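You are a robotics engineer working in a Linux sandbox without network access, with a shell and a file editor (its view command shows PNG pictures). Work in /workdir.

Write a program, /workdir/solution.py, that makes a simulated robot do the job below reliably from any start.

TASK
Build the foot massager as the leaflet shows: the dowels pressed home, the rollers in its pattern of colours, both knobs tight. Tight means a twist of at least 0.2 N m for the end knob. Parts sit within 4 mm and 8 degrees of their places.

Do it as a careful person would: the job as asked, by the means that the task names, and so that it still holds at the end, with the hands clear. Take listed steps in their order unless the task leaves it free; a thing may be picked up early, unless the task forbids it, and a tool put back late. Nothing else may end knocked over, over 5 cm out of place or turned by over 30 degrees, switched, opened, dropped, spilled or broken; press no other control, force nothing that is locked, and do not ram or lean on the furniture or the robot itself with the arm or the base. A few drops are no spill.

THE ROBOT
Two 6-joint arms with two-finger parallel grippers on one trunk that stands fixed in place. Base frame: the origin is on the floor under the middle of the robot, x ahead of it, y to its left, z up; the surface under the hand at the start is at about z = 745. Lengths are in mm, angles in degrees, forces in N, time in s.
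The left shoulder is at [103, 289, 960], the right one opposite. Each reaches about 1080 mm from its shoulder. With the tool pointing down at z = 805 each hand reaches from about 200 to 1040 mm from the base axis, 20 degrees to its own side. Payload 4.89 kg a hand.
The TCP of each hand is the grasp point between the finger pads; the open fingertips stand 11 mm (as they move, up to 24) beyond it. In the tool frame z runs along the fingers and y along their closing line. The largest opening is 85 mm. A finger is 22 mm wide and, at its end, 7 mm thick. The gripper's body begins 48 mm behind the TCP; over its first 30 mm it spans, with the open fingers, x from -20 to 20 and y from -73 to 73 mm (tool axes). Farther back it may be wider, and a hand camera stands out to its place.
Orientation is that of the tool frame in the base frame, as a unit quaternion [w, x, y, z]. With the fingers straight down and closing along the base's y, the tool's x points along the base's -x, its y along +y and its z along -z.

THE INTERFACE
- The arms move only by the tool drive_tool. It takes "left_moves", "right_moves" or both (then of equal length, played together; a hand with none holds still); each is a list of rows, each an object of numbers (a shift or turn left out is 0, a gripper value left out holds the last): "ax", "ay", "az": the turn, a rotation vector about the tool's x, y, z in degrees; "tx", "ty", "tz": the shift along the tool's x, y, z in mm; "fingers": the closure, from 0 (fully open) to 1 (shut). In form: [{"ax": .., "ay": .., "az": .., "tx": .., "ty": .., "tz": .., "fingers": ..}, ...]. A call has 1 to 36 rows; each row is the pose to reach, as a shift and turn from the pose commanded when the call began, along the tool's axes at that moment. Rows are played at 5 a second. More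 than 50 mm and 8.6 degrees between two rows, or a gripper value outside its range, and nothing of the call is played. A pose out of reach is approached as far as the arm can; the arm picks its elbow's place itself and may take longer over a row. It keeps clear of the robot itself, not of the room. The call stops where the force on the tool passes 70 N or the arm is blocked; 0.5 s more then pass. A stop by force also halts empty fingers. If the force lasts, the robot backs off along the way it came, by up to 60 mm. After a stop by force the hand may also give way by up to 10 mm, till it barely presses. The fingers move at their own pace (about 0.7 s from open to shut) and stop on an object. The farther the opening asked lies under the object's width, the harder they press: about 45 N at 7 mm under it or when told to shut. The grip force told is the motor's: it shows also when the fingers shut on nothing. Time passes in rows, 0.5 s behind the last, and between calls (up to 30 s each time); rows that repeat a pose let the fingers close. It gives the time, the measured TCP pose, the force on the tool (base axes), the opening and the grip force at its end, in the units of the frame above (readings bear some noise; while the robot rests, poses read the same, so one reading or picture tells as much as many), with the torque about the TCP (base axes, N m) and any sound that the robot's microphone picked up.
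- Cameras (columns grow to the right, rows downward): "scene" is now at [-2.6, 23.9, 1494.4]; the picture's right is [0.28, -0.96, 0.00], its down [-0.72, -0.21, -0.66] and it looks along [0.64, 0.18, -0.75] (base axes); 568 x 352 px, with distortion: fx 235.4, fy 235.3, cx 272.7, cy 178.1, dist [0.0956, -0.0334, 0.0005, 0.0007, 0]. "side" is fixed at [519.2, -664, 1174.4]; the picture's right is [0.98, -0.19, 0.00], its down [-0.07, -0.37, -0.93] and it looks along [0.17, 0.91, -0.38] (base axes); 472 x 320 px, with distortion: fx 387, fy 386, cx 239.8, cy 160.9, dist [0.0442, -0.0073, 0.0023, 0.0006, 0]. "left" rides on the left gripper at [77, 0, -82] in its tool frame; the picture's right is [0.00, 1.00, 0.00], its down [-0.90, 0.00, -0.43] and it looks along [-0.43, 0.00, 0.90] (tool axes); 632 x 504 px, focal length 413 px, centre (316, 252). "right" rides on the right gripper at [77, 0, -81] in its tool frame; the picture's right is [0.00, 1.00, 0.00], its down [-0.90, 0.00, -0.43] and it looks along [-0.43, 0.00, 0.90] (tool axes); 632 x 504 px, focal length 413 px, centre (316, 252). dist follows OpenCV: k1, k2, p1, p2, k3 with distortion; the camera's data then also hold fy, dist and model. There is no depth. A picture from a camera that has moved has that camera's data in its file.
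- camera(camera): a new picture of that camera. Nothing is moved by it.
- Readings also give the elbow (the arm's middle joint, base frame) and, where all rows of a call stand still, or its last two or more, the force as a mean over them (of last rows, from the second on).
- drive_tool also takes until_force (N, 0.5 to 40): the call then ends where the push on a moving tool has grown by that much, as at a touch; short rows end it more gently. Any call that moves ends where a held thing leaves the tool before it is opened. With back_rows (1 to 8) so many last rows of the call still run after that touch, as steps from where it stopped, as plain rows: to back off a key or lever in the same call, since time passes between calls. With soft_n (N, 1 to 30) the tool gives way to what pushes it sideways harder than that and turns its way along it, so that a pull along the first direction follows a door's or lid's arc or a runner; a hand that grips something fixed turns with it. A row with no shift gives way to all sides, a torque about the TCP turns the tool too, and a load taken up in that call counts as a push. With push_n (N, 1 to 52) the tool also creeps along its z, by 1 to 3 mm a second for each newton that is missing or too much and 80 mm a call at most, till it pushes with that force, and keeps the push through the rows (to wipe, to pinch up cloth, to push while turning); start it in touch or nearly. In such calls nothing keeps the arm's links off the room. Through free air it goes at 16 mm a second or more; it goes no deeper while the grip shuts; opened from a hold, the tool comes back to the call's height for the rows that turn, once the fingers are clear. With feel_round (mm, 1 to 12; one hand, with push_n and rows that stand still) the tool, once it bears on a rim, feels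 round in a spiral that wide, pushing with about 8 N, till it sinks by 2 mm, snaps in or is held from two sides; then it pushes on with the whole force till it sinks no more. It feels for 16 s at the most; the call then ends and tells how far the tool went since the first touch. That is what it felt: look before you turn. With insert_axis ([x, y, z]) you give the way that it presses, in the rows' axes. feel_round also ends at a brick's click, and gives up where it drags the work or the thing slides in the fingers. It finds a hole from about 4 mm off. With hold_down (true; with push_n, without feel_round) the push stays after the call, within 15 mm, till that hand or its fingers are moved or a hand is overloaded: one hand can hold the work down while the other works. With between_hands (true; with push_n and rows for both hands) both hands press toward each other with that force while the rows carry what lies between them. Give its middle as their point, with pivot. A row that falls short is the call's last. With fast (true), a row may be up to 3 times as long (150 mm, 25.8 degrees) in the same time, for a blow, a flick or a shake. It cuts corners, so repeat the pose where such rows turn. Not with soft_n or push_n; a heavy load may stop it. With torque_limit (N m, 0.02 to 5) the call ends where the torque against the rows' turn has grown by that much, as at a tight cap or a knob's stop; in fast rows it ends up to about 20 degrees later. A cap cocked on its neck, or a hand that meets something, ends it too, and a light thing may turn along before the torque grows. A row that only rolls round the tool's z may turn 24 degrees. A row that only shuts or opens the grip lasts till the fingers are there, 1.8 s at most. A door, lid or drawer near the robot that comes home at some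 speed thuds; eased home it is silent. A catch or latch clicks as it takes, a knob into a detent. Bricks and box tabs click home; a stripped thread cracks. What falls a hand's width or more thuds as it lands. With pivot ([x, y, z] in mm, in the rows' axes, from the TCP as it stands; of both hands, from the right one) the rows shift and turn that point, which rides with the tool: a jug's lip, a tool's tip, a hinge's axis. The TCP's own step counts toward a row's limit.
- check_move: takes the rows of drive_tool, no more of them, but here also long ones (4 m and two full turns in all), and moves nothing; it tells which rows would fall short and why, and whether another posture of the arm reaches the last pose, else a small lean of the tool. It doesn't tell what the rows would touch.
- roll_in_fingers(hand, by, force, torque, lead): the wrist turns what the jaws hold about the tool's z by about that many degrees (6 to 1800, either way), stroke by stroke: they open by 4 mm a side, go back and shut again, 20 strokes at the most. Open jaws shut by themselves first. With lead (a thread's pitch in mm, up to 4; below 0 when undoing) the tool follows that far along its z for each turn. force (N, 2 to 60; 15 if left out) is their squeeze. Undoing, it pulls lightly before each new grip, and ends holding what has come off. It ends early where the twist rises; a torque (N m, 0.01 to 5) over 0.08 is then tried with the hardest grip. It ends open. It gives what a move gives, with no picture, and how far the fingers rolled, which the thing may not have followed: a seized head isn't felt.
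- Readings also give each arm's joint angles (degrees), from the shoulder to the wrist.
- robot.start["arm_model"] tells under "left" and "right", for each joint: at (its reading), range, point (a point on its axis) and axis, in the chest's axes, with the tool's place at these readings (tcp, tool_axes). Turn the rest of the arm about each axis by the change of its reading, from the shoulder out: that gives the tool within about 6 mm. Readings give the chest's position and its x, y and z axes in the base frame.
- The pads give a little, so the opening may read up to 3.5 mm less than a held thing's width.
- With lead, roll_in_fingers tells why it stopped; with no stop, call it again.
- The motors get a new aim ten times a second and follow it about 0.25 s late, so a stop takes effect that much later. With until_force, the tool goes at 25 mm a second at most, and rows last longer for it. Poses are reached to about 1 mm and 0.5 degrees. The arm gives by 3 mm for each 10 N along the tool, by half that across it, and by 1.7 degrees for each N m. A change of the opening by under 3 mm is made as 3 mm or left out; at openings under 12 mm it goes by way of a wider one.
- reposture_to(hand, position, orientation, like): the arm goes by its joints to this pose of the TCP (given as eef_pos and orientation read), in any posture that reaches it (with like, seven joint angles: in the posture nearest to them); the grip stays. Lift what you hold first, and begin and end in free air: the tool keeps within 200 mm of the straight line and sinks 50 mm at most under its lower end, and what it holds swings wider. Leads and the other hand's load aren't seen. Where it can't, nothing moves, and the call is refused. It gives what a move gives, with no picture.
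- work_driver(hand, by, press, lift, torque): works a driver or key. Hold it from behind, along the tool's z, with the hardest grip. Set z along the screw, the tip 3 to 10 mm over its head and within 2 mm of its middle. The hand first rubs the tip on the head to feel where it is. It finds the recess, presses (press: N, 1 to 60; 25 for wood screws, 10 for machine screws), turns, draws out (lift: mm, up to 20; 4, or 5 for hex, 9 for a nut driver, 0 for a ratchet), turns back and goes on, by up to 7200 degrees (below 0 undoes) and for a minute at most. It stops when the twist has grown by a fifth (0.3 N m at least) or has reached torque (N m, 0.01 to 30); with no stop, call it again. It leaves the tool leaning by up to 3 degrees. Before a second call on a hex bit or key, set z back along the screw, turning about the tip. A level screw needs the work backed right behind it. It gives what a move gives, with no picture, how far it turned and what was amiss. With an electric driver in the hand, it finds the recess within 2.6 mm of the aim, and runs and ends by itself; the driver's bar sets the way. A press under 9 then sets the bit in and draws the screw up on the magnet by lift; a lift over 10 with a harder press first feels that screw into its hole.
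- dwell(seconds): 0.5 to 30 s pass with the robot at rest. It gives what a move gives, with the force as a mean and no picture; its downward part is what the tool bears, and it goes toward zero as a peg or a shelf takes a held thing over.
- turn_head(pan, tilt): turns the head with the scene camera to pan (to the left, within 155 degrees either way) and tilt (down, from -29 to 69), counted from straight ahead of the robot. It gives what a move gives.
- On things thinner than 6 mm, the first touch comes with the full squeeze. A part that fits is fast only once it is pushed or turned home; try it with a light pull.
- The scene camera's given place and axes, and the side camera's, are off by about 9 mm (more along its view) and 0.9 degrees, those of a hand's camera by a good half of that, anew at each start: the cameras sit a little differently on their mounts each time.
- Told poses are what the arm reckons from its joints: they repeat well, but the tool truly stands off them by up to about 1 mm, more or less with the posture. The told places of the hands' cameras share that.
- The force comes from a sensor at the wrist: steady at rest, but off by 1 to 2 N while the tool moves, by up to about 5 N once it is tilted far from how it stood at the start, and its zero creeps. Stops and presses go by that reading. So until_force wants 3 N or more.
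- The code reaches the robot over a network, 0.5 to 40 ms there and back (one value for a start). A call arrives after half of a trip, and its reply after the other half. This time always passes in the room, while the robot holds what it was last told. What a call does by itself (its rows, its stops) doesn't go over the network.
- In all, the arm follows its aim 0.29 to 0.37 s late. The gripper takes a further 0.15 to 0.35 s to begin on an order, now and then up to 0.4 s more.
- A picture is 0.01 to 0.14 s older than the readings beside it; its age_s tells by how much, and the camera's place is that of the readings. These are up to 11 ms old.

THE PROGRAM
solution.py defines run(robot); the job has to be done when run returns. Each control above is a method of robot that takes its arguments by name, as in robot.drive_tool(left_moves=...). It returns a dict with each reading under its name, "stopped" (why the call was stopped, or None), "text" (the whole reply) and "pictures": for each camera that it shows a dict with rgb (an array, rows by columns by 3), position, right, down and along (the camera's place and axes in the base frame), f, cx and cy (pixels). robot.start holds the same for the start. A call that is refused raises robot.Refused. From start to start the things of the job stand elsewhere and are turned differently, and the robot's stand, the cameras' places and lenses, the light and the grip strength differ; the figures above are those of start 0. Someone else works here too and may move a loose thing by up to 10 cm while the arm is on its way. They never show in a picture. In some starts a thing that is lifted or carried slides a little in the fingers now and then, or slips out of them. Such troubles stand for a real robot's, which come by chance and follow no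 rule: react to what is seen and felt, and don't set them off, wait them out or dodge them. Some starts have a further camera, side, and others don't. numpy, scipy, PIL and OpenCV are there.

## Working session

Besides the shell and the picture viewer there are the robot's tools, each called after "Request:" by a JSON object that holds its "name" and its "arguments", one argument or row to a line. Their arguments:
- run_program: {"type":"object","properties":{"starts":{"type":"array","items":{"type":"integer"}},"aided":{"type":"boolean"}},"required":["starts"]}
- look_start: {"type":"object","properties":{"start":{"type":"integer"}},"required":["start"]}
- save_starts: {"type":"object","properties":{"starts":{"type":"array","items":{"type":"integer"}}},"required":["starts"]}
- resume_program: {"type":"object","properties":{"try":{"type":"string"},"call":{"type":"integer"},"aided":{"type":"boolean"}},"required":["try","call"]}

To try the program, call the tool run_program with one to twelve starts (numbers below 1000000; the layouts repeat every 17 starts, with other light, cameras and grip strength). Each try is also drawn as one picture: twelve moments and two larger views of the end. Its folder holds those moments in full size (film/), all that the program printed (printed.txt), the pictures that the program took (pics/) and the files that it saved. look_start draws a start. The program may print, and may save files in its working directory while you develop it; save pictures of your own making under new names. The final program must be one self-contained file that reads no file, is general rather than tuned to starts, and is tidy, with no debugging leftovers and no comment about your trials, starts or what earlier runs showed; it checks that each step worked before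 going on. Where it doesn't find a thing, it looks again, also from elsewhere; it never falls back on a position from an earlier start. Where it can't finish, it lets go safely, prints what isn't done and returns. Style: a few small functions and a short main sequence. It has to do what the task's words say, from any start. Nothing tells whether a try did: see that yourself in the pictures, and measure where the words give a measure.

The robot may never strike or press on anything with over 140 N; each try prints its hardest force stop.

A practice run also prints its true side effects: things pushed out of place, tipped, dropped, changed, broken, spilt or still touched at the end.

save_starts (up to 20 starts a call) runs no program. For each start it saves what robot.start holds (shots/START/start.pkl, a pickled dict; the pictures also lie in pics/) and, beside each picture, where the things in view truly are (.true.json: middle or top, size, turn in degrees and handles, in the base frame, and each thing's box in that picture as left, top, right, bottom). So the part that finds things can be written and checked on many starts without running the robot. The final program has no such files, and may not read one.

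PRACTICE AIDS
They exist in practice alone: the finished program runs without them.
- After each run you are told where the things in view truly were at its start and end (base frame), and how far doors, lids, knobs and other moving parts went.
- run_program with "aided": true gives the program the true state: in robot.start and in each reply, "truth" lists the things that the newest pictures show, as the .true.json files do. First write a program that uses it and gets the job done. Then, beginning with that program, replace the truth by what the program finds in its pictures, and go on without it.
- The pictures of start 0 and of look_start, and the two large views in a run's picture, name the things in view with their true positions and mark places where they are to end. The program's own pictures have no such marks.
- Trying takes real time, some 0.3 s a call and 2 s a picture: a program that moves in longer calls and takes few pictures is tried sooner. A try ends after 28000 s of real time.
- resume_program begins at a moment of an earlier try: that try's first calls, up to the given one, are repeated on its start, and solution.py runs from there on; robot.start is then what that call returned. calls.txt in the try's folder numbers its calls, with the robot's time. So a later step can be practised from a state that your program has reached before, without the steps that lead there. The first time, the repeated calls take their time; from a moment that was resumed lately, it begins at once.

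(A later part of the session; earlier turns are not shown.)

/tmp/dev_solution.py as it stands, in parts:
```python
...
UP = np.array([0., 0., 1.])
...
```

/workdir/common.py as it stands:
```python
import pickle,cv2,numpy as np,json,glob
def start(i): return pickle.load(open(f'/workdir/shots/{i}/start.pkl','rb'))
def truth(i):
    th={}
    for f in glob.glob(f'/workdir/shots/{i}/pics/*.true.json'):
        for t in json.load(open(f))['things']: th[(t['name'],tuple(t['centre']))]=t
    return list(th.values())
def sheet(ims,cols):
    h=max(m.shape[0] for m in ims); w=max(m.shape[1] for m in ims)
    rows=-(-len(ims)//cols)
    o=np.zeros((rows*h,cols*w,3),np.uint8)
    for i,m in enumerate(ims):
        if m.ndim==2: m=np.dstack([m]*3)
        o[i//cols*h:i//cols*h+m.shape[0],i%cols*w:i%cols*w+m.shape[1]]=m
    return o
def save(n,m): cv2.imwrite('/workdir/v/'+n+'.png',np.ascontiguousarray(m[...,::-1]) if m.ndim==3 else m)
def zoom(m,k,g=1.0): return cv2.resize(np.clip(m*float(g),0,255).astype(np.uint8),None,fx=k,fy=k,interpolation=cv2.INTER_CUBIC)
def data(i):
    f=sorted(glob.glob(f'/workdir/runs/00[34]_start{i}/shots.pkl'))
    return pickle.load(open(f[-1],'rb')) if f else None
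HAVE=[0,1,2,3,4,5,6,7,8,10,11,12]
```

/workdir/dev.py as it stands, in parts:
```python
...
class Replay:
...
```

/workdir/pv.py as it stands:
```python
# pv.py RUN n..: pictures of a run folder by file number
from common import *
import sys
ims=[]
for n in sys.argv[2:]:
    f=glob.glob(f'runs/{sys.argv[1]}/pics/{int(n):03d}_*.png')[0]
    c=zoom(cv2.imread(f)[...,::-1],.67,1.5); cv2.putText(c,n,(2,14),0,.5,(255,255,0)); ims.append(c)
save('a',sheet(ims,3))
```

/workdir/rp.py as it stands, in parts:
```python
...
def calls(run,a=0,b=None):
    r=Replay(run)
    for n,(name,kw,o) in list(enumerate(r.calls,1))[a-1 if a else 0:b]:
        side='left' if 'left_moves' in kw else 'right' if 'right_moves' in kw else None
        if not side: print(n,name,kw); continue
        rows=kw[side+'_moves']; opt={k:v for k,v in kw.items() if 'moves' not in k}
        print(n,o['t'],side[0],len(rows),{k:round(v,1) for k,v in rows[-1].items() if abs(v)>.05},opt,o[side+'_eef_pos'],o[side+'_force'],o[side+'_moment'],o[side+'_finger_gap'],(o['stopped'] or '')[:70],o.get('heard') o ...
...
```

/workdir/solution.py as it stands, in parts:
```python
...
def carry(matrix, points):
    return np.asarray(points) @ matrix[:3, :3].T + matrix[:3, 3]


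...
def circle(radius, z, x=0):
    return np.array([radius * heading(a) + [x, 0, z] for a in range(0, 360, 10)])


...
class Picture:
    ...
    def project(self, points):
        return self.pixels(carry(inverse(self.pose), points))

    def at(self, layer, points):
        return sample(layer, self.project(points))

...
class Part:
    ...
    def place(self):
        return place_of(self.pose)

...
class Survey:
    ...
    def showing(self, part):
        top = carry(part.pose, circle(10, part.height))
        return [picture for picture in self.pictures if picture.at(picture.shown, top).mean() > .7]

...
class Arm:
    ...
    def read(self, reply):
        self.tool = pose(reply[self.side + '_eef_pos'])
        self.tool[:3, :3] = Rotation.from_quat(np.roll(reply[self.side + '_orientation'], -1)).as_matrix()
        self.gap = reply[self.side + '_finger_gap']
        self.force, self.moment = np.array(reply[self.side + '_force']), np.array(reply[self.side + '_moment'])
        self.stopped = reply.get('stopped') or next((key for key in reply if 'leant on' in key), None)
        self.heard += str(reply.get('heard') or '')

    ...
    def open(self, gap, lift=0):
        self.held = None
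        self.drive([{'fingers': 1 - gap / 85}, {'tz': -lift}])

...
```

View /workdir/v/a.png

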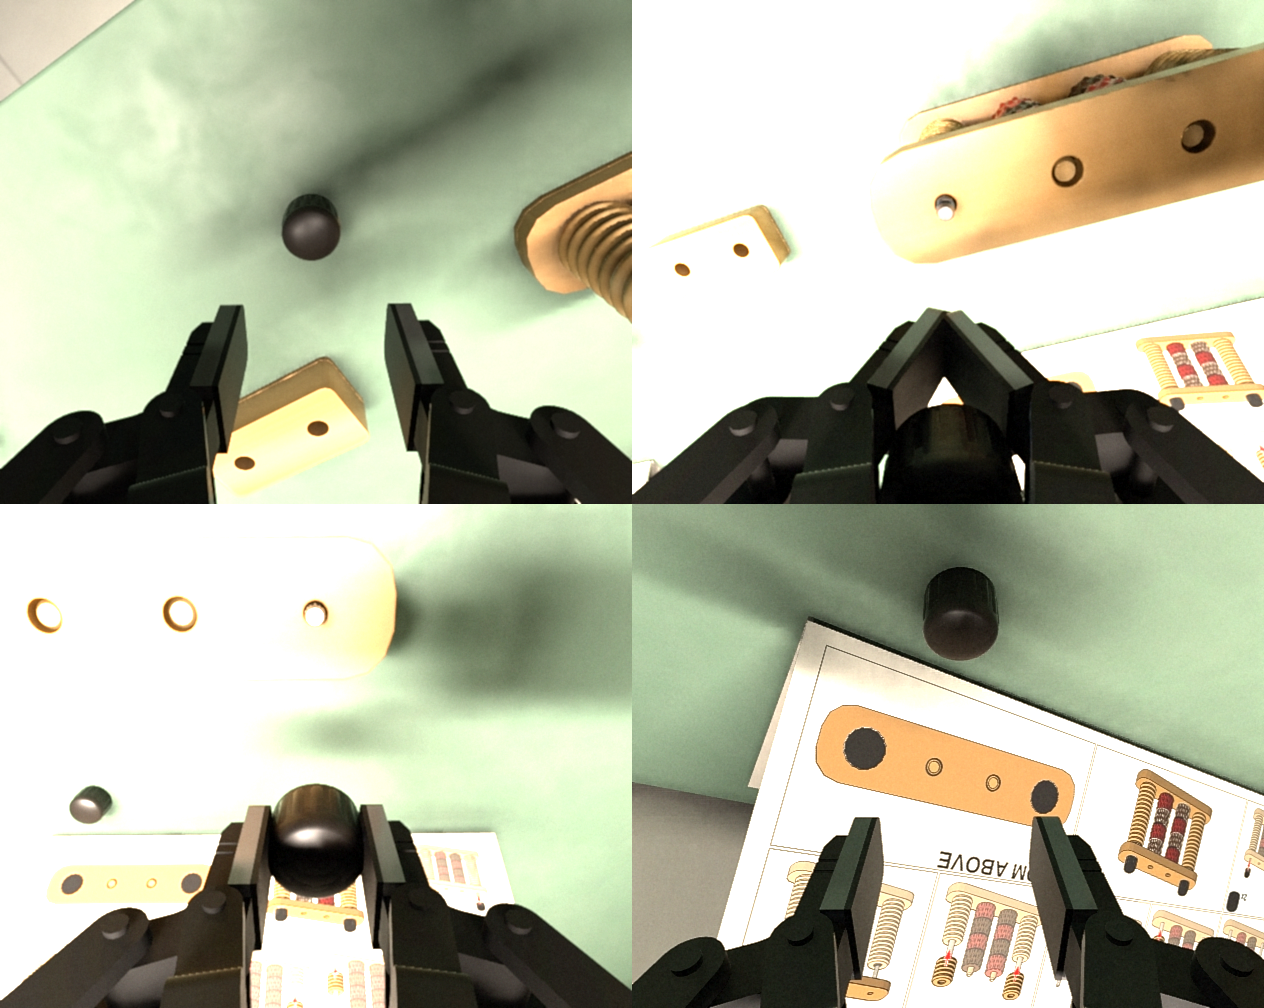

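Request:
{"name": "run_program", "arguments": {
  "starts": [309,310,311],
  "aided": false
}}

```text
start 309: the program ran to its end; ended at 994 s after 426 calls; force stops 0; side effects: none; picture: runs/059_start309/film.png
truly, at the start (base frame, mm): massager frame middle [755.0, 146.0, 827.0], turned -93.0 degrees; ribbed roller middle [766.0, 306.0, 765.0], turned -163.0 degrees; ribbed roller middle [846.0, 282.0, 765.0], turned -105.0 degrees; ribbed roller middle [725.0, -32.0, 765.0], turned -123.0 degrees; brown studded roller middle [759.0, 399.0, 760.0], turned 57.0 degrees; red studded roller middle [628.0, -36.0, 760.0], turned 74.0 degrees; brown studded roller middle [938.0, -15.0, 760.0], turned -18.0 degrees; red studded roller middle [645.0, -124.0, 760.0], turned 105.0 degrees; red studded roller middle [985.0, 150.0, 760.0], turned -100.0 degrees; brown studded roller middle [789.0, -155.0, 760.0], turned 162.0 degrees; red studded roller middle [723.0, -129.0, 760.0], turned -152.0 degrees; brown studded roller middle [743.0, 522.0, 760.0], turned -55.0 degrees; ribbed roller middle [687.0, 314.0, 765.0], turned -45.0 degrees; ribbed roller middle [660.0, 242.0, 765.0], turned 114.0 degrees; ribbed roller middle [797.0, -6.0, 765.0], turned -180.0 degrees; side rail middle [915.0, 195.0, 753.0], turned -90.0 degrees
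truly, at the end (base frame, mm): massager frame middle [755.0, 146.0, 827.0], turned -93.0 degrees; ribbed roller middle [766.0, 306.0, 765.0], turned -163.0 degrees; ribbed roller middle [845.0, 285.0, 765.0], turned -105.0 degrees; ribbed roller middle [725.0, -32.0, 765.0], turned -123.0 degrees; brown studded roller middle [759.0, 399.0, 760.0], turned 57.0 degrees; red studded roller middle [628.0, -36.0, 760.0], turned 74.0 degrees; brown studded roller middle [852.0, -56.0, 760.0], turned -15.0 degrees; red studded roller middle [645.0, -124.0, 760.0], turned 105.0 degrees; red studded roller middle [985.0, 150.0, 760.0], turned -100.0 degrees; brown studded roller middle [789.0, -155.0, 760.0], turned 162.0 degrees; red studded roller middle [723.0, -129.0, 760.0], turned -152.0 degrees; brown studded roller middle [743.0, 522.0, 760.0], turned -55.0 degrees; ribbed roller middle [687.0, 314.0, 765.0], turned -45.0 degrees; ribbed roller middle [660.0, 242.0, 765.0], turned 114.0 degrees; ribbed roller middle [796.0, -7.0, 765.0], turned -180.0 degrees; side rail middle [915.0, 195.0, 753.0], turned -90.0 degrees
Setback: a dowel part slipped out of the fingers
Setback: a dowel part slipped out of the fingers
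Setback: the fingers missed a dowel part
Setback: a dowel part slipped out of the fingers
Setback: a dowel part slipped out of the fingers
Setback: a dowel part was no longer in its place
Setback: no dowel part could be reached
Setback: no dowel part could be reached
Setback: no dowel part was found
Setback: the fingers met something on the way to a dowel part
Not done: dowel, dowel, brown, red, red, brown, brown, red, red, brown, ribbed, ribbed, ribbed, ribbed, ribbed, ribbed, rail, knob, knob

start 310: the program ran to its end; ended at 1355 s after 688 calls; force stops 0; side effects: none; picture: runs/059_start310/film.png
truly, at the start (base frame, mm): massager frame middle [780.0, 115.0, 827.0], turned -90.0 degrees; ribbed roller middle [694.0, 307.0, 765.0], turned 61.0 degrees; ribbed roller middle [816.0, 391.0, 765.0], turned -178.0 degrees; ribbed roller middle [875.0, 49.0, 765.0], turned -178.0 degrees; brown studded roller middle [791.0, 472.0, 760.0], turned -125.0 degrees; red studded roller middle [845.0, 110.0, 760.0], turned -98.0 degrees; brown studded roller middle [637.0, -88.0, 760.0], turned -99.0 degrees; red studded roller middle [955.0, -129.0, 760.0], turned -25.0 degrees; red studded roller middle [686.0, 83.0, 760.0], turned -72.0 degrees; brown studded roller middle [887.0, -22.0, 760.0], turned -114.0 degrees; red studded roller middle [633.0, 177.0, 760.0], turned 147.0 degrees; brown studded roller middle [704.0, 175.0, 760.0], turned -96.0 degrees; ribbed roller middle [898.0, 370.0, 765.0], turned 66.0 degrees; ribbed roller middle [725.0, -142.0, 765.0], turned 160.0 degrees; ribbed roller middle [780.0, 277.0, 765.0], turned -72.0 degrees; side rail middle [920.0, 196.0, 753.0], turned -90.0 degrees
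truly, at the end (base frame, mm): massager frame middle [780.0, 115.0, 827.0], turned -90.0 degrees; ribbed roller middle [779.0, 34.0, 781.0], turned 25.0 degrees; ribbed roller middle [780.0, 34.0, 821.0], turned 103.0 degrees; ribbed roller middle [779.0, 34.0, 861.0], turned -17.0 degrees; brown studded roller middle [780.0, 88.0, 866.0], turned 88.0 degrees; red studded roller middle [780.0, 88.0, 836.0], turned 45.0 degrees; brown studded roller middle [780.0, 88.0, 806.0], turned -122.0 degrees; red studded roller middle [781.0, 142.0, 866.0], turned 17.0 degrees; red studded roller middle [780.0, 88.0, 776.0], turned -95.0 degrees; brown studded roller middle [781.0, 142.0, 836.0], turned -80.0 degrees; red studded roller middle [780.0, 142.0, 806.0], turned 121.0 degrees; brown studded roller middle [780.0, 142.0, 776.0], turned -108.0 degrees; ribbed roller middle [780.0, 196.0, 821.0], turned 10.0 degrees; ribbed roller middle [780.0, 196.0, 861.0], turned 129.0 degrees; ribbed roller middle [780.0, 196.0, 781.0], turned -110.0 degrees; side rail middle [780.0, 115.0, 891.0], turned -90.0 degrees
Setback: a ribbed part slipped out of the fingers

start 311: the program ran to its end; ended at 1408 s after 716 calls; force stops 0; side effects: none; picture: runs/059_start311/film.png
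truly, at the start (base frame, mm): massager frame middle [716.0, 205.0, 827.0], turned -91.0 degrees; ribbed roller middle [677.0, 419.0, 765.0], turned -65.0 degrees; ribbed roller middle [949.0, 462.0, 765.0], turned 104.0 degrees; ribbed roller middle [581.0, 166.0, 765.0], turned 100.0 degrees; brown studded roller middle [586.0, 342.0, 760.0], turned 149.0 degrees; red studded roller middle [662.0, 541.0, 760.0], turned -30.0 degrees; brown studded roller middle [606.0, -112.0, 760.0], turned 77.0 degrees; red studded roller middle [881.0, -85.0, 760.0], turned -27.0 degrees; red studded roller middle [643.0, 124.0, 760.0], turned 97.0 degrees; brown studded roller middle [834.0, -171.0, 760.0], turned 117.0 degrees; red studded roller middle [683.0, -115.0, 760.0], turned -131.0 degrees; brown studded roller middle [576.0, -37.0, 760.0], turned -2.0 degrees; ribbed roller middle [863.0, 403.0, 765.0], turned 13.0 degrees; ribbed roller middle [652.0, 43.0, 765.0], turned 18.0 degrees; ribbed roller middle [996.0, -114.0, 765.0], turned 52.0 degrees; side rail middle [879.0, 137.0, 753.0], turned -102.0 degrees
truly, at the end (base frame, mm): massager frame middle [720.0, 205.0, 827.0], turned -93.0 degrees; ribbed roller middle [716.0, 124.0, 781.0], turned -130.0 degrees; ribbed roller middle [716.0, 124.0, 821.0], turned 2.0 degrees; ribbed roller middle [724.0, 286.0, 781.0], turned 170.0 degrees; brown studded roller middle [721.0, 232.0, 776.0], turned 104.0 degrees; red studded roller middle [722.0, 232.0, 866.0], turned -178.0 degrees; brown studded roller middle [721.0, 232.0, 836.0], turned 62.0 degrees; red studded roller middle [719.0, 178.0, 836.0], turned 31.0 degrees; red studded roller middle [719.0, 178.0, 776.0], turned 60.0 degrees; brown studded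 roller middle [719.0, 178.0, 866.0], turned 165.0 degrees; red studded roller middle [721.0, 232.0, 806.0], turned -153.0 degrees; brown studded roller middle [719.0, 178.0, 806.0], turned -17.0 degrees; ribbed roller middle [725.0, 286.0, 821.0], turned 58.0 degrees; ribbed roller middle [716.0, 124.0, 861.0], turned 13.0 degrees; ribbed roller middle [725.0, 286.0, 861.0], turned 102.0 degrees; side rail middle [721.0, 205.0, 891.0], turned 87.0 degrees
Setback: a ribbed part slipped out of the fingers
Setback: a ribbed part slipped out of the fingers
```

```bash
cd /workdir
cut -c1-170 runs/059_start309/log.txt | head -150
```

```text
STEP dowel [27.  0.  7.] call 0 t 0
  calib 2 9 [0.1 1.3 0.3] [-1.3 -0.1 -0.2 -0.2  0.4 -0.4  0.1  3.6  1.   0.1  1.9  0.6  0.3] 0.96 [142 177]
  calib 2 7 [-2.9  3.3  0.4] [ 0.5 -0.3 -0.3 -0.2 -0.   0.4  1.5 -2.8  0.4 -0.1 -1.8  0.3  0.2] 0.95 [143 179]
  planks [(array([914. , 196.2, 745.4]), np.float64(0.38)), (array([757.01, 145.73, 746.04]), np.float64(0.66))]
  survey {'rail': 1, 'stand': 1, 'dowel': 2, 'red': 4, 'ribbed': 6, 'brown': 4, 'knob': 2}
 cost 35.0
 pick dowel 0 [ 923.82 -124.14  749.  ] right [ -9. -21.]
  seen 0.8 [ 1.1  -1.04  0.  ]
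  gap 12.1 [ 1.4 -1.1 -0.3 -0.3 -0.2 -0.3]
   ! 37 66 drive_tool thud, thud stopped in row 6 (right hand): the held thing left the tool; the commanded pose is now the measured one
SETBACK 37 a dowel part slipped out of the fingers
  planks [(array([756.32, 146.17, 745.97]), np.float64(0.74)), (array([913.63, 195.71, 746.3 ]), np.float64(0.4))]
  strays [(array([885.,  82., 753.]), 1, 0.84), (array([765., 125., 771.]), 1, 0.37), (array([766., 124., 766.]), 1, 0.37), (array([773.,  57., 759.]), 1, 0.37), (array([
  survey {'rail': 1, 'stand': 1, 'dowel': 2, 'brown': 5, 'ribbed': 6, 'red': 3, 'knob': 2}
  frame 0.62 [-0.7 -0.  -0.4  0. ] truth None
  on 0.17 [-27.7   -1.96  -2.22]
 cost 34.0
 pick dowel 0 [ 930.18 -177.32  749.  ] right [  6. -14.]
  seen 0.81 [ 0.67 -1.25  0.  ]
  gap 11.6 [-0.7  0.1 -0.2  0.2  0.3  0.3]
   ! 76 163 drive_tool thud stopped in row 7 (right hand): the held thing left the tool; the commanded pose is now the measured one
SETBACK 76 a dowel part slipped out of the fingers
  planks [(array([915.21, 195.63, 744.07]), np.float64(0.4)), (array([755.15, 146.24, 744.37]), np.float64(0.66))]
  strays [(array([885.,  81., 750.]), 1, 0.86), (array([852.,  69., 751.]), 1, 0.78), (array([730., 170., 758.]), 1, 0.42), (array([892., 160., 764.]), 1, 0.37), (array([
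  survey {'rail': 1, 'stand': 1, 'red': 4, 'ribbed': 6, 'brown': 4, 'knob': 2, 'dowel': 1}
  frame 0.61 [-1.  -1.4  1.4 -0.1] truth None
  on 0.2 [ 9.84 21.36 -3.24]
 cost inf
 relay 0 12.0 42.9 57.367777090785964 47.50352199808768
 pick dowel 1 [884.58  80.95 749.88] left [-57. -21.]
  seen 0.99 [-0.34  2.02  0.  ]
  gap 0.0 [-0.8 -0.6 -3.7 -0.2  0.2 -0.4]
SETBACK 113 the fingers missed a dowel part
  planks [(array([915.65, 195.9 , 747.62]), np.float64(0.41)), (array([755.9 , 146.4 , 746.82]), np.float64(0.76))]
  strays [(array([887.,  81., 749.]), 1, 0.84), (array([853.,  68., 749.]), 1, 0.83), (array([895., 125., 757.]), 1, 0.37), (array([895., 109., 758.]), 1, 0.36), (array([
  survey {'rail': 1, 'stand': 1, 'red': 4, 'ribbed': 6, 'brown': 4, 'knob': 2, 'dowel': 1}
  frame 0.64 [-0.5 -0.  -1.7  0.1] truth None
  on 0.21 [-20.47 -10.43  -1.4 ]
 cost inf
 relay 0 12.0 42.9 62.53194355516736 45.31123335552009
 pick dowel 1 [887.01  81.19 748.53] left [-57. -14.]
  seen 1.0 [-1.21  1.35  0.  ]
  gap 11.2 [-0.4  0.1  0.5  0.3  0.3  0.2]
  down dowel [654.4  95.8 748.8   0.5   0.1 -90.2] [-0.8 -1.4  1. ]
 pick dowel 1 [654.37  95.76 748.53] right [-90.  50.]
  seen 0.99 [ 0.95 -4.97  0.  ]
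  gap 10.9 [-0.6 -0.4 -1.1  0.3 -0.4  0.1]
  grip dowel 0.93 [ 0.  -0.3  0.  -0.1 -1.3 -0. ]
  frame 0.93 [-0.3  0.   1.2 -0.2] truth None
 put [ 27. -40.] at [757.27 172.57 753.33]
   ! 183 425 drive_tool thud stopped in row 19 (right hand): the held thing left the tool; the commanded pose is now the measured one
SETBACK 183 a dowel part slipped out of the fingers
  planks [(array([915.27, 195.73, 744.66]), np.float64(0.42)), (array([754.98, 146.65, 745.58]), np.float64(0.72))]
  strays [(array([853.,  68., 749.]), 1, 0.93), (array([782., 222., 757.]), 1, 0.52), (array([775., 229., 757.]), 1, 0.5), (array([775., 230., 759.]), 1, 0.5), (array([77
  survey {'rail': 1, 'stand': 1, 'red': 4, 'ribbed': 6, 'brown': 4, 'knob': 2, 'dowel': 1}
  frame 0.61 [-1.8 -2.  -0.  -0.1] truth None
  on 0.16 [ -8.92 -12.21  -1.  ]
 cost 96.0
 pick dowel 1 [853.16  67.51 749.15] right [-72.  50.]
  seen 0.95 [ 0.78 -2.73  0.  ]
  gap 10.9 [ 0.4 -0.8  0.1  0.1  0.1 -0. ]
  grip dowel 0.86 [ 0.  -0.1  0.  -0.1 -1.4 -0. ]
  frame 0.93 [ 1.1  0.6  1.  -0.1] truth None
 put [ 27. -40.] at [757.69 172.86 753.55]
   ! 229 534 drive_tool thud stopped in row 21 (right hand): the held thing left the tool; the commanded pose is now the measured one
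SETBACK 229 a dowel part slipped out of the fingers
  planks [(array([914.83, 196.  , 744.48]), np.float64(0.37)), (array([756.96, 145.51, 746.14]), np.float64(0.64))]
  strays [(array([786., 225., 762.]), 1, 0.84), (array([796., 228., 759.]), 1, 0.57), (array([852., 225., 745.]), 1, 0.54), (array([777., 233., 763.]), 1, 0.53), (array([
  survey {'rail': 1, 'stand': 1, 'red': 4, 'ribbed': 6, 'brown': 4, 'knob': 2, 'dowel': 1}
  frame 0.61 [-0.1  0.3 -0.9  0.2] truth None
  on 0.27 [ 1.95 20.76 -2.43]
 cost 72.0
 pick dowel 1 [785.8  224.52 762.5 ] left [-153.   50.]
  unseen 0.4
SETBACK 270 a dowel part was no longer in its place
  planks [(array([756.64, 145.87, 746.79]), np.float64(0.65)), (array([914.78, 195.86, 744.24]), np.float64(0.38))]
  strays [(array([829., 214., 745.]), 1, 0.65), (array([870., 266., 761.]), 1, 0.51), (array([786., 225., 758.]), 1, 0.47), (array([786., 224., 760.]), 1, 0.45), (array([
  survey {'rail': 1, 'stand': 1, 'red': 3, 'brown': 5, 'ribbed': 6, 'knob': 2, 'dowel': 1}
  frame 0.6 [-0.3  0.  -1.2  0.2] truth None
  on 0.29 [-23.22  -1.35  -1.29]
 cost inf
 relay 0 12.0 0.0 inf inf
SETBACK 299 no dowel part could be reached
  planks [(array([915.04, 196.05, 744.39]), np.float64(0.46)), (array([754.91, 146.57, 744.78]), np.float64(0.78))]
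  strays [(array([788., 224., 746.]), 1, 0.65), (array([829., 214., 745.]), 1, 0.64), (array([871., 267., 758.]), 1, 0.47), (array([894., 214., 757.]), 1, 0.39), (array([
  survey {'rail': 1, 'stand': 1, 'red': 4, 'ribbed': 6, 'brown': 4, 'knob': 2, 'dowel': 1}
  frame 0.63 [-1.2 -2.   0.6  0.1] truth None
  on 0.23 [-9.65 21.07 -2.19]
 cost inf
 relay 0 12.0 0.0 inf inf
SETBACK 338 no dowel part could be reached
  planks [(array([914.79, 195.55, 744.03]), np.float64(0.44)), (array([754.62, 146.11, 744.49]), np.float64(0.74))]
  strays [(array([868., 266., 760.]), 1, 0.54), (array([783., 223., 759.]), 1, 0.51), (array([781., 221., 759.]), 1, 0.5), (array([890., 278., 759.]), 1, 0.39), (array([7
  survey {'rail': 1, 'stand': 1, 'red': 4, 'ribbed': 6, 'brown': 4, 'knob': 2}
  frame 0.67 [ 0.3 -1.4  0.6 -0.1] truth None
  on 0.31 [22.89  2.28 -3.71]
SETBACK 377 no dowel part was found
  planks [(array([755.05, 146.56, 744.49]), np.float64(0.82)), (array([915.64, 195.78, 743.59]), np.float64(0.47))]
  strays [(array([849., 224., 745.]), 1, 0.69), (array([786., 225., 759.]), 1, 0.58), (array([774., 231., 759.]), 1, 0.43), (array([888., 263., 762.]), 1, 0.43), (array([
  survey {'rail': 1, 'stand': 1, 'red': 4, 'ribbed': 6, 'brown': 4, 'knob': 2, 'dowel': 1}
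  frame 0.62 [-1.6 -1.5  1.  -0. ] truth None
  on 0.24 [-9.68 24.48 -2.45]
 cost inf
 relay 0 12.0 -42.9 64.65951539239165 34.883412699683106
 pick dowel 1 [848.93 224.   745.  ] left [29. -0.]
  seen 0.73 [-0.24  0.57  0.  ]
SETBACK 421 the fingers met something on the way to a dowel part
```

View /workdir/runs/059_start309/film.png

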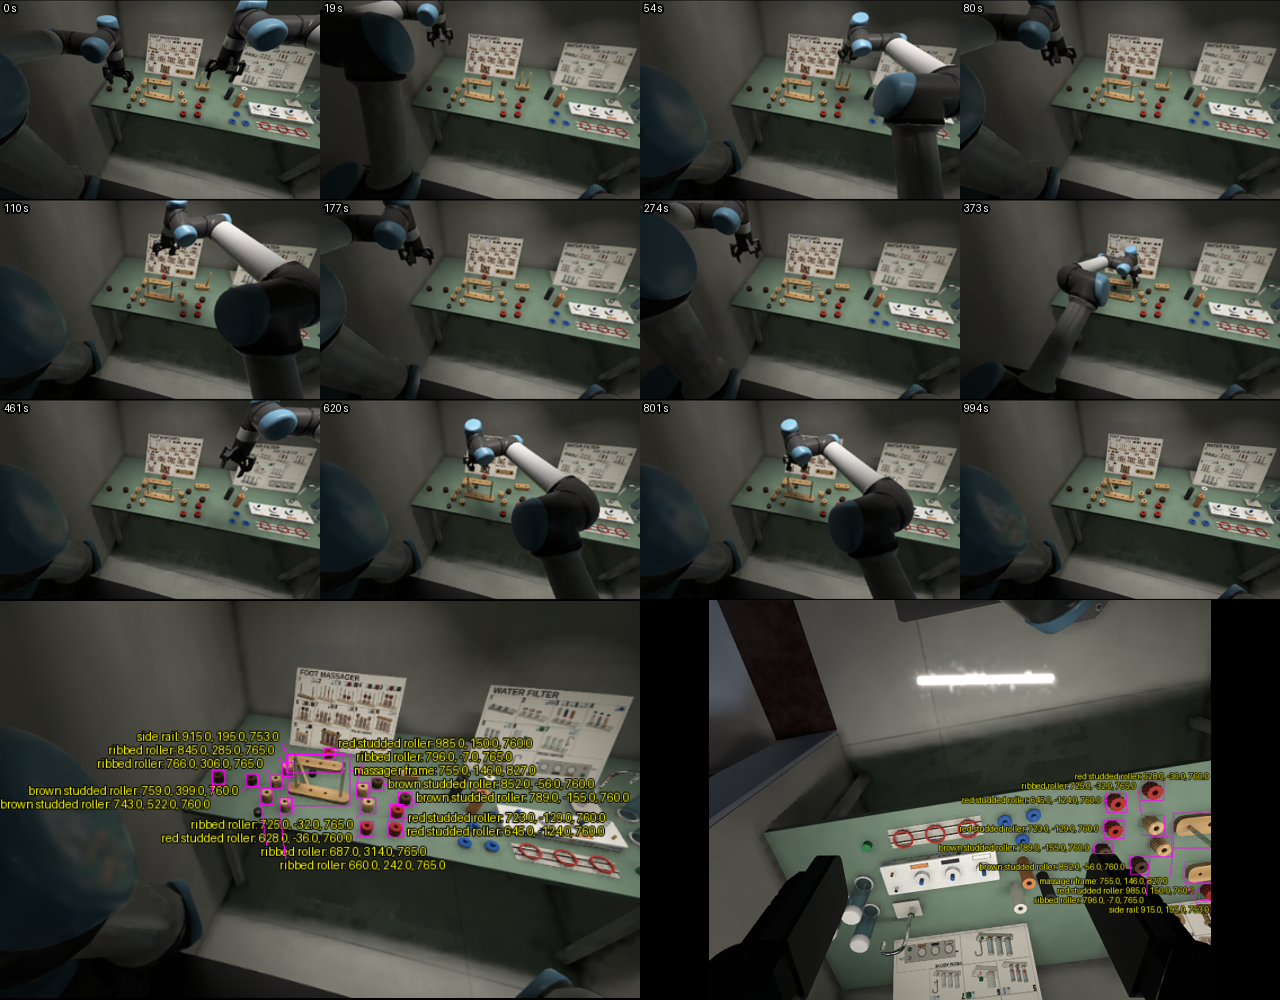

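```bash
cd /workdir && cat rp.py; python3 rp.py 059_start309 30 37 | cut -c1-230; python3 rp.py 059_start309 72 76 | cut -c1-230;  python3 rp.py 059_start309 178 183 | cut -c1-230; python3 rp.py 059_start309 226 229 | cut -c1-230
```

```text
# replay helper: python3 -i / import; runs the current src against a recorded run, keeping pictures
from dev import *
def calls(run,a=0,b=None):
    r=Replay(run)
    for n,(name,kw,o) in list(enumerate(r.calls,1))[a-1 if a else 0:b]:
        side='left' if 'left_moves' in kw else 'right' if 'right_moves' in kw else None
        if not side: print(n,name,kw); continue
        rows=kw[side+'_moves']; opt={k:v for k,v in kw.items() if 'moves' not in k}
        print(n,o['t'],side[0],len(rows),{k:round(v,1) for k,v in rows[-1].items() if abs(v)>.05},opt,o[side+'_eef_pos'],o[side+'_force'],o[side+'_moment'],o[side+'_finger_gap'],(o['stopped'] or '')[:70],o.get('heard') or '')
if __name__=='__main__': calls(sys.argv[1],*map(int,sys.argv[2:]))
30 54.2 r 6 {'tx': -67.2, 'ty': 119.5, 'tz': 103.9, 'ax': 2.2, 'ay': -13.9, 'az': 7.9} {} [920.7, -123.2, 984.3] [-0.4, 0.4, 0.9] [-0.06, -0.03, -0.02] 28.4  
31 55.2 r 2 {'tx': 3.5, 'ty': -0.4, 'tz': 10.3, 'ax': -0.1, 'ay': -0.2, 'az': 0.4} {} [921.7, -123.7, 974.0] [-0.5, 0.5, 2.5] [-0.06, 0.03, -0.01] 28.4  
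32 camera {'camera': 'right'}
33 59.8 r 4 {'tx': 32.5, 'ty': -1.0, 'tz': 84.5, 'ax': -0.1, 'ay': 0.4, 'az': -0.2} {'until_force': 6} [921.2, -124.3, 883.7] [-0.5, 1.4, 1.7] [-0.19, 0.0, -0.06] 28.4  
34 61.4 r 2 {'fingers': 1.0} {} [921.3, -124.4, 883.8] [-0.6, 1.1, 1.8] [-0.16, 0.0, -0.06] 12.1  
35 62.6 r 3 {'tx': -10.6, 'ty': 0.2, 'tz': -28.0} {} [921.1, -124.5, 913.2] [-0.6, 0.5, 1.8] [-0.08, -0.01, -0.03] 12.1  
36 64.5 r 6 {'tx': -59.9, 'ty': -0.6, 'tz': -155.7} {} [921.5, -125.1, 1080.2] [1.0, 0.2, 1.4] [-0.02, 0.19, -0.03] 12.1  
37 66.1 r 10 {'tx': 241.4, 'ty': 233.5, 'tz': -89.4, 'ax': -12.3, 'ay': -0.2, 'az': -33.2} {} [798.8, 25.6, 1079.0] [0.0, 0.2, 0.3] [-0.04, -0.03, -0.01] 0.0 stopped in row 6 (right hand): the held thing left the tool; the comma t
72 155.8 r 4 {'tx': 20.9, 'ty': -0.7, 'tz': 87.9, 'ax': -0.2, 'ay': -0.2, 'az': 0.2} {'until_force': 6} [929.0, -178.4, 883.9] [0.0, 0.1, 2.2] [-0.03, 0.07, 0.0] 28.1  
73 157.6 r 2 {'fingers': 1.0} {} [929.0, -178.4, 884.0] [0.2, 0.3, 1.9] [-0.05, 0.05, 0.0] 11.6  
74 158.9 r 3 {'tx': -7.4, 'ty': -0.1, 'tz': -29.1} {} [928.9, -178.5, 914.2] [0.7, 0.6, 0.6] [-0.1, 0.09, -0.03] 11.6  
75 160.7 r 6 {'tx': -40.6, 'ty': 1.2, 'tz': -160.8} {} [928.9, -177.0, 1080.1] [0.3, 0.5, 1.3] [-0.08, 0.09, -0.02] 11.6  
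76 162.8 r 11 {'tx': 155.0, 'ty': 345.9, 'tz': -40.4, 'ax': -9.0, 'ay': 0.2, 'az': -35.1} {} [800.5, 37.0, 1080.8] [0.2, 0.1, -0.2] [-0.02, 0.01, 0.01] 0.0 stopped in row 7 (right hand): the held thing left the tool; the comma thu
178 415.6 r 4 {'tx': 61.5, 'ty': 0.1, 'tz': 73.2, 'ax': -0.2, 'ay': -0.3, 'az': -0.1} {} [589.2, 86.4, 984.0] [0.3, 0.3, 1.1] [-0.13, 0.1, -0.02] 10.9  
179 camera {'camera': 'right'}
180 417.2 r 4 {'tx': -61.6, 'ty': -0.3, 'tz': -73.6} {} [588.8, 85.2, 1080.7] [0.3, 0.2, 1.1] [-0.1, 0.09, -0.02] 10.9  
181 419.0 r 6 {'tx': -138.7, 'ty': -7.9, 'tz': 117.4, 'ax': 0.7, 'ay': 0.4, 'az': 0.5} {} [754.5, 162.4, 1080.2] [-0.6, -0.4, 1.4] [-0.06, 0.0, -0.01] 10.9  
182 420.6 r 5 {'tx': 96.7, 'ty': 0.6, 'tz': 115.4, 'ax': -0.3} {} [753.1, 162.2, 929.4] [-0.7, 0.0, 2.0] [-0.12, 0.06, -0.04] 10.9  
183 424.6 r 25 {'tx': 30.1, 'tz': 37.1, 'ax': -0.3} {'until_force': 14} [753.7, 162.4, 893.9] [-0.2, 0.6, 2.0] [-0.17, 0.09, -0.05] 0.0 stopped in row 19 (right hand): the held thing left the tool; the comm thud
226 526.2 r 4 {'tx': -61.0, 'ty': 0.1, 'tz': -73.4} {} [590.9, 85.2, 1081.0] [0.0, 0.0, 1.9] [-0.1, 0.11, -0.01] 10.9  
227 528.0 r 6 {'tx': -138.8, 'ty': -6.2, 'tz': 116.2, 'ax': 0.3, 'ay': -0.5, 'az': 0.1} {} [754.8, 163.0, 1079.5] [-0.1, -0.1, 1.3] [-0.08, 0.06, 0.0] 10.9  
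228 529.7 r 5 {'tx': 97.5, 'ty': 0.3, 'tz': 115.1, 'ax': -0.1} {} [754.6, 162.9, 928.6] [0.5, 0.4, 1.5] [-0.13, 0.14, -0.01] 10.9  
229 534.2 r 25 {'tx': 31.0, 'ty': 0.1, 'tz': 36.5, 'ax': -0.2, 'ay': 0.1} {'until_force': 14} [754.5, 163.0, 889.1] [0.3, 0.0, 1.5] [-0.09, 0.11, 0.02] 0.0 stopped in row 21 (right hand): the held thing left the tool; the comm thu
```

```bash
cd /workdir && for d in runs/04[7-9]_* runs/05[4-9]_*; do [ -f $d/log.txt ] && echo "$(basename $d) $(grep -oE 'a [a-z]+ part slipped' $d/log.txt | cut -d' ' -f2 | tr '\n' ' ')"; done | awk 'NF>1'; echo; cat runs/04[7-9]_*/log.txt runs/05[4-9]_*/log.txt | grep -E '^  grip ' | awk '{k=$2; s=$3; n[k]++; if(s<=.5) lo[k]++; if (s<=.6) l6[k]++} END{for(k in n) print k, n[k], lo[k]+0, l6[k]+0}'; grep -E '^  grip [a-z]+ 0\.[0-4]' runs/04[7-9]_*/log.txt runs/05[4-9]_*/log.txt | cut -c6-110 | head -40
```

```text
047_start104 ribbed ribbed 
048_start206 red 
049_start213 rail 
049_start215 red 
049_start216 ribbed ribbed 
049_start218 dowel dowel 
049_start219 ribbed rail 
054_start213 brown brown 
054_start217 brown ribbed 
054_start219 brown ribbed 
054_start223 rail 
054_start225 ribbed ribbed 
056_start229 ribbed 
056_start232 red 
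056_start234 ribbed 
059_start309 dowel dowel dowel dowel 
059_start310 ribbed 
059_start311 ribbed ribbed 

ribbed 241 0 0
brown 187 0 7
dowel 245 5 6
red 186 0 3
rail 215 0 0
knob 79 0 0
047_start104/log.txt:  grip dowel 0.41 [0.  0.2 0.3 0.7 0.5 0. ]
048_start206/log.txt:  grip dowel 0.44 [-0.  -0.4 -0.1  0.9  4.   0. ]
054_start223/log.txt:  grip dowel 0.39 [ 0.  -0.7  0.3 -0.3  2.6 -0. ]
056_start233/log.txt:  grip dowel 0.42 [ 0.  -1.2 -0.  -0.4  3.3 -0. ]
056_start240/log.txt:  grip dowel 0.25 [ 0.  -1.   0.  -0.  -0.9 -0. ]
```

```bash
cd /workdir && cat > t100.py <<'EOF'
# t100.py RUN NMAX: tones of all studded rollers in each survey, by replay of the run's own code
import sys,pickle,numpy as np,dev
from common import *
run,nmax=sys.argv[1],int(sys.argv[2])
src=open(f'/workdir/runs/{run}/solution.py').read().split('# ---- dev logging')[0]
g={'say':lambda *a:None,'show':dev.show,'true_frame':lambda T:None,'print':lambda *a:None}; exec(src,g)
r=dev.Replay(run); r.calls=r.calls[:nmax]; r.t=0
ol=g['Survey'].loose_parts; ims=[]
def lp(s,planks):
    parts=ol(s,planks); print('survey at',r.n)
    for p in parts:
        if p.kind in('red','brown'):
            P=s.showing(p); ring=dev.carry(p.pose,dev.circle(11.7,p.height))
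            t=np.median([[q.at(l,ring) for l in (q.warm,q.cold,q.light)] for q in P],axis=(2,3))
            side=[np.percentile(q.at(q.warm,dev.carry(p.pose,np.vstack([dev.circle(rr,z) for rr in (10,14) for z in (8,16,24)]))),80) for q in P]
            print(' ',p.kind,p.place[:2].round(),'warm',t[:,0].round(2),'light',t[:,2].round(2),'body',np.round(side,2))
            if abs(p.place[0]-985)<20:
                for q in P:
                    u=q.project(p.place+[0,0,15]).astype(int); ims.append(zoom(np.pad(q.data['rgb'],((40,40),(40,40),(0,0)))[u[1]:u[1]+80,u[0]:u[0]+80],2,1.5))
    return parts
g['Survey'].loose_parts=lp
try: g['run'](r)
except dev.Replay.End as e: pass
if ims: save('a',sheet(ims,8))
EOF
timeout 450 python3 t100.py 059_start309 70
```

```text
survey at 29
  red [630. -36.] warm [0.8  0.85 0.6  1.  ] light [0.77 0.67 0.82 0.64] body [0.91 1.04 0.65 1.12]
  red [ 647. -124.] warm [1.03 0.61 0.75 1.15] light [0.62 0.89 0.55 0.54] body [1.14 0.71 0.79 1.21]
  red [ 726. -129.] warm [1.22 0.95 1.07 1.29] light [0.5  0.56 0.51 0.49] body [1.24 1.02 1.12 1.29]
  brown [742. 523.] warm [0.48 0.48 0.46] light [0.43 0.35 0.44] body [0.52 0.51 0.49]
  brown [758. 400.] warm [0.42 0.41 0.48 0.49 0.49] light [0.57 0.53 0.41 0.42 0.41] body [0.45 0.43 0.51 0.52 0.53]
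  brown [ 792. -155.] warm [0.46 0.42 0.44 0.49 0.38 0.31] light [0.52 0.55 0.54 0.54 0.5  0.76] body [0.49 0.45 0.47 0.5  0.41 0.32]
  brown [941. -15.] warm [0.45 0.48 0.5  0.47 0.47] light [0.51 0.47 0.53 0.52 0.52] body [0.49 0.51 0.53 0.5  0.49]
  red [985. 151.] warm [1.29 1.28 1.3  1.29 1.3  1.31] light [0.4  0.44 0.51 0.43 0.43 0.4 ] body [1.3  1.29 1.31 1.28 1.3  1.32]
survey at 66
  brown [ 647. -124.] warm [0.56 0.67] light [0.92 0.62] body [0.65 0.71]
  red [ 725. -128.] warm [0.9  1.03] light [0.62 0.51] body [0.99 1.07]
  red [630. -35.] warm [0.85 0.65] light [0.65 0.68] body [1.03 0.74]
  brown [ 792. -154.] warm [0.41 0.43 0.3 ] light [0.56 0.57 0.81] body [0.43 0.46 0.32]
  brown [742. 522.] warm [0.49 0.48 0.51 0.46 0.45] light [0.41 0.37 0.35 0.27 0.42] body [0.53 0.53 0.54 0.5  0.49]
  brown [758. 400.] warm [0.45 0.41 0.47 0.48 0.35 0.5  0.49 0.49] light [0.51 0.58 0.39 0.36 0.6  0.38 0.43 0.44] body [0.49 0.44 0.51 0.5  0.37 0.5  0.51 0.51]
  red [985. 151.] warm [1.3  1.3  1.3  1.28 1.26 1.27 1.29 1.29 1.31] light [0.5  0.42 0.48 0.6  0.36 0.4  0.45 0.45 0.4 ] body [1.3  1.33 1.31 1.3  1.25 1.28 1.3  1.29 1.32]
  brown [940. -14.] warm [0.48 0.45 0.49 0.48 0.5  0.48 0.46 0.46] light [0.49 0.6  0.45 0.49 0.53 0.57 0.53 0.53] body [0.52 0.48 0.51 0.51 0.52 0.51 0.49 0.48]
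```

View /workdir/v/a.png

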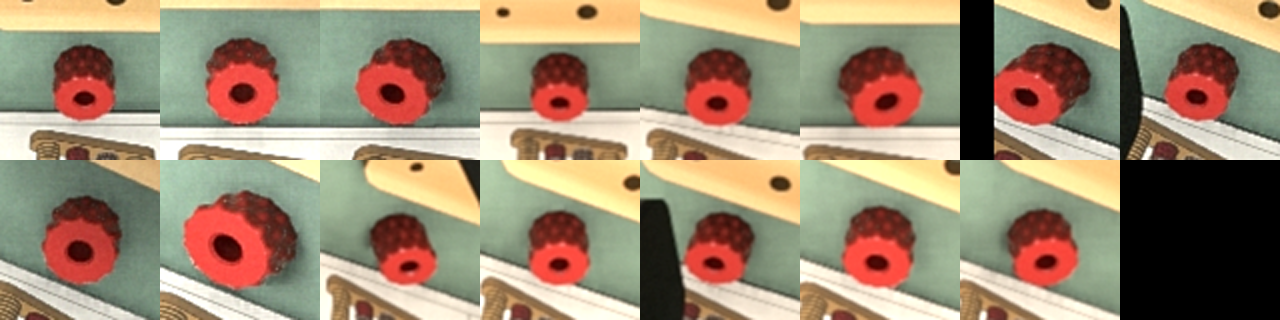

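```bash
cd /workdir && grep -n "DEV" src/b_vision.py src/c_parts.py src/d_arm.py | cut -c1-220; grep -n "DEV" src/f_job.py | cut -c1-200 | head -30
```

```text
src/c_parts.py:293:        say('  strays', [(p.place.round(), p.fallen, round(float(p.share), 2)) for p in parts[:6]])  # DEV
src/c_parts.py:336:    told = mount  # DEV
src/c_parts.py:338:    shift = place_of(inverse(told) @ mount)  # DEV
src/c_parts.py:354:    say('  calib', len(planks), len(sights), shift.round(1), x.round(1), round(agreed / tried, 2), counts[0].sum(0))  # DEV
src/d_arm.py:203:        say('  grip', self.held.kind, round(share, 2), show(inverse(self.tool @ self.first_grip @ middle) @ found))  # DEV
48:    say(' pick', part.kind, part.fallen, part.place, arm.side, np.round(yaw_and_tilt(tool)))  # DEV
51:    before = part.place  # DEV
53:        say('  unseen', round(part.share, 2))  # DEV
55:    say('  seen', round(part.share, 2), part.place - before)  # DEV
64:    say('  gap', arm.gap, show(inverse(grip_on(part, tilt)) @ inverse(arm.tool) @ upright))  # DEV
83:    say('  down', part.kind, show(arm.load()), arm.force)  # DEV
111:    say(' relay', hold.turn, hold.span, hold.grip_along, min(ways, key=cost_of)[0], cost)  # DEV
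131:    say(' cost', np.round(cost))  # DEV
210:    say('  gauge', round(slid, 1), arm.force)  # DEV
223:        say('  try', touched, show(inverse(goal) @ arm.load()), 'z', round(arm.load()[2, 3] - TABLE, 1), arm.force)  # DEV
232:        say('  JAMMED', arm.force)  # DEV
251:    say(' put', np.round(yaw_and_tilt(put.tool)), 'at', place_of(goal))  # DEV
299:        say('  on', round(share, 2), carry(found - bench.on_frame(step).pose, top))  # DEV
326:        say('  upright', arm.gap, arm.force)  # DEV
328:        say('  upright', place_of(arm.tool) - place_of(tool), arm.force)  # DEV
330:        say('  upright', place_of(arm.tool) - place_of(tool), arm.force)  # DEV
340:    say('  touch', place_of(arm.tool) - place_of(tool), arm.force)  # DEV
346:        say('  press', place_of(arm.tool) - place_of(tool), arm.force, arm.heard)  # DEV
365:                say('  pinch', arm.gap, arm.force)  # DEV
373:    say('  turn', round(by), place_of(arm.tool), round(float(arm.posture(arm.tool)[2])), arm.force, arm.moment, arm.gap, bool(arm.stopped))  # DEV
448:                say('  survey', dict(__import__('collections').Counter(p.kind for p in bench.parts)))  # DEV
453:            say('SETBACK', len(bench.robot.calls), setback)  # DEV
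471:        say('STEP', step.kind, step.place, 'call', len(robot.calls), 't', robot.t)  # DEV
```

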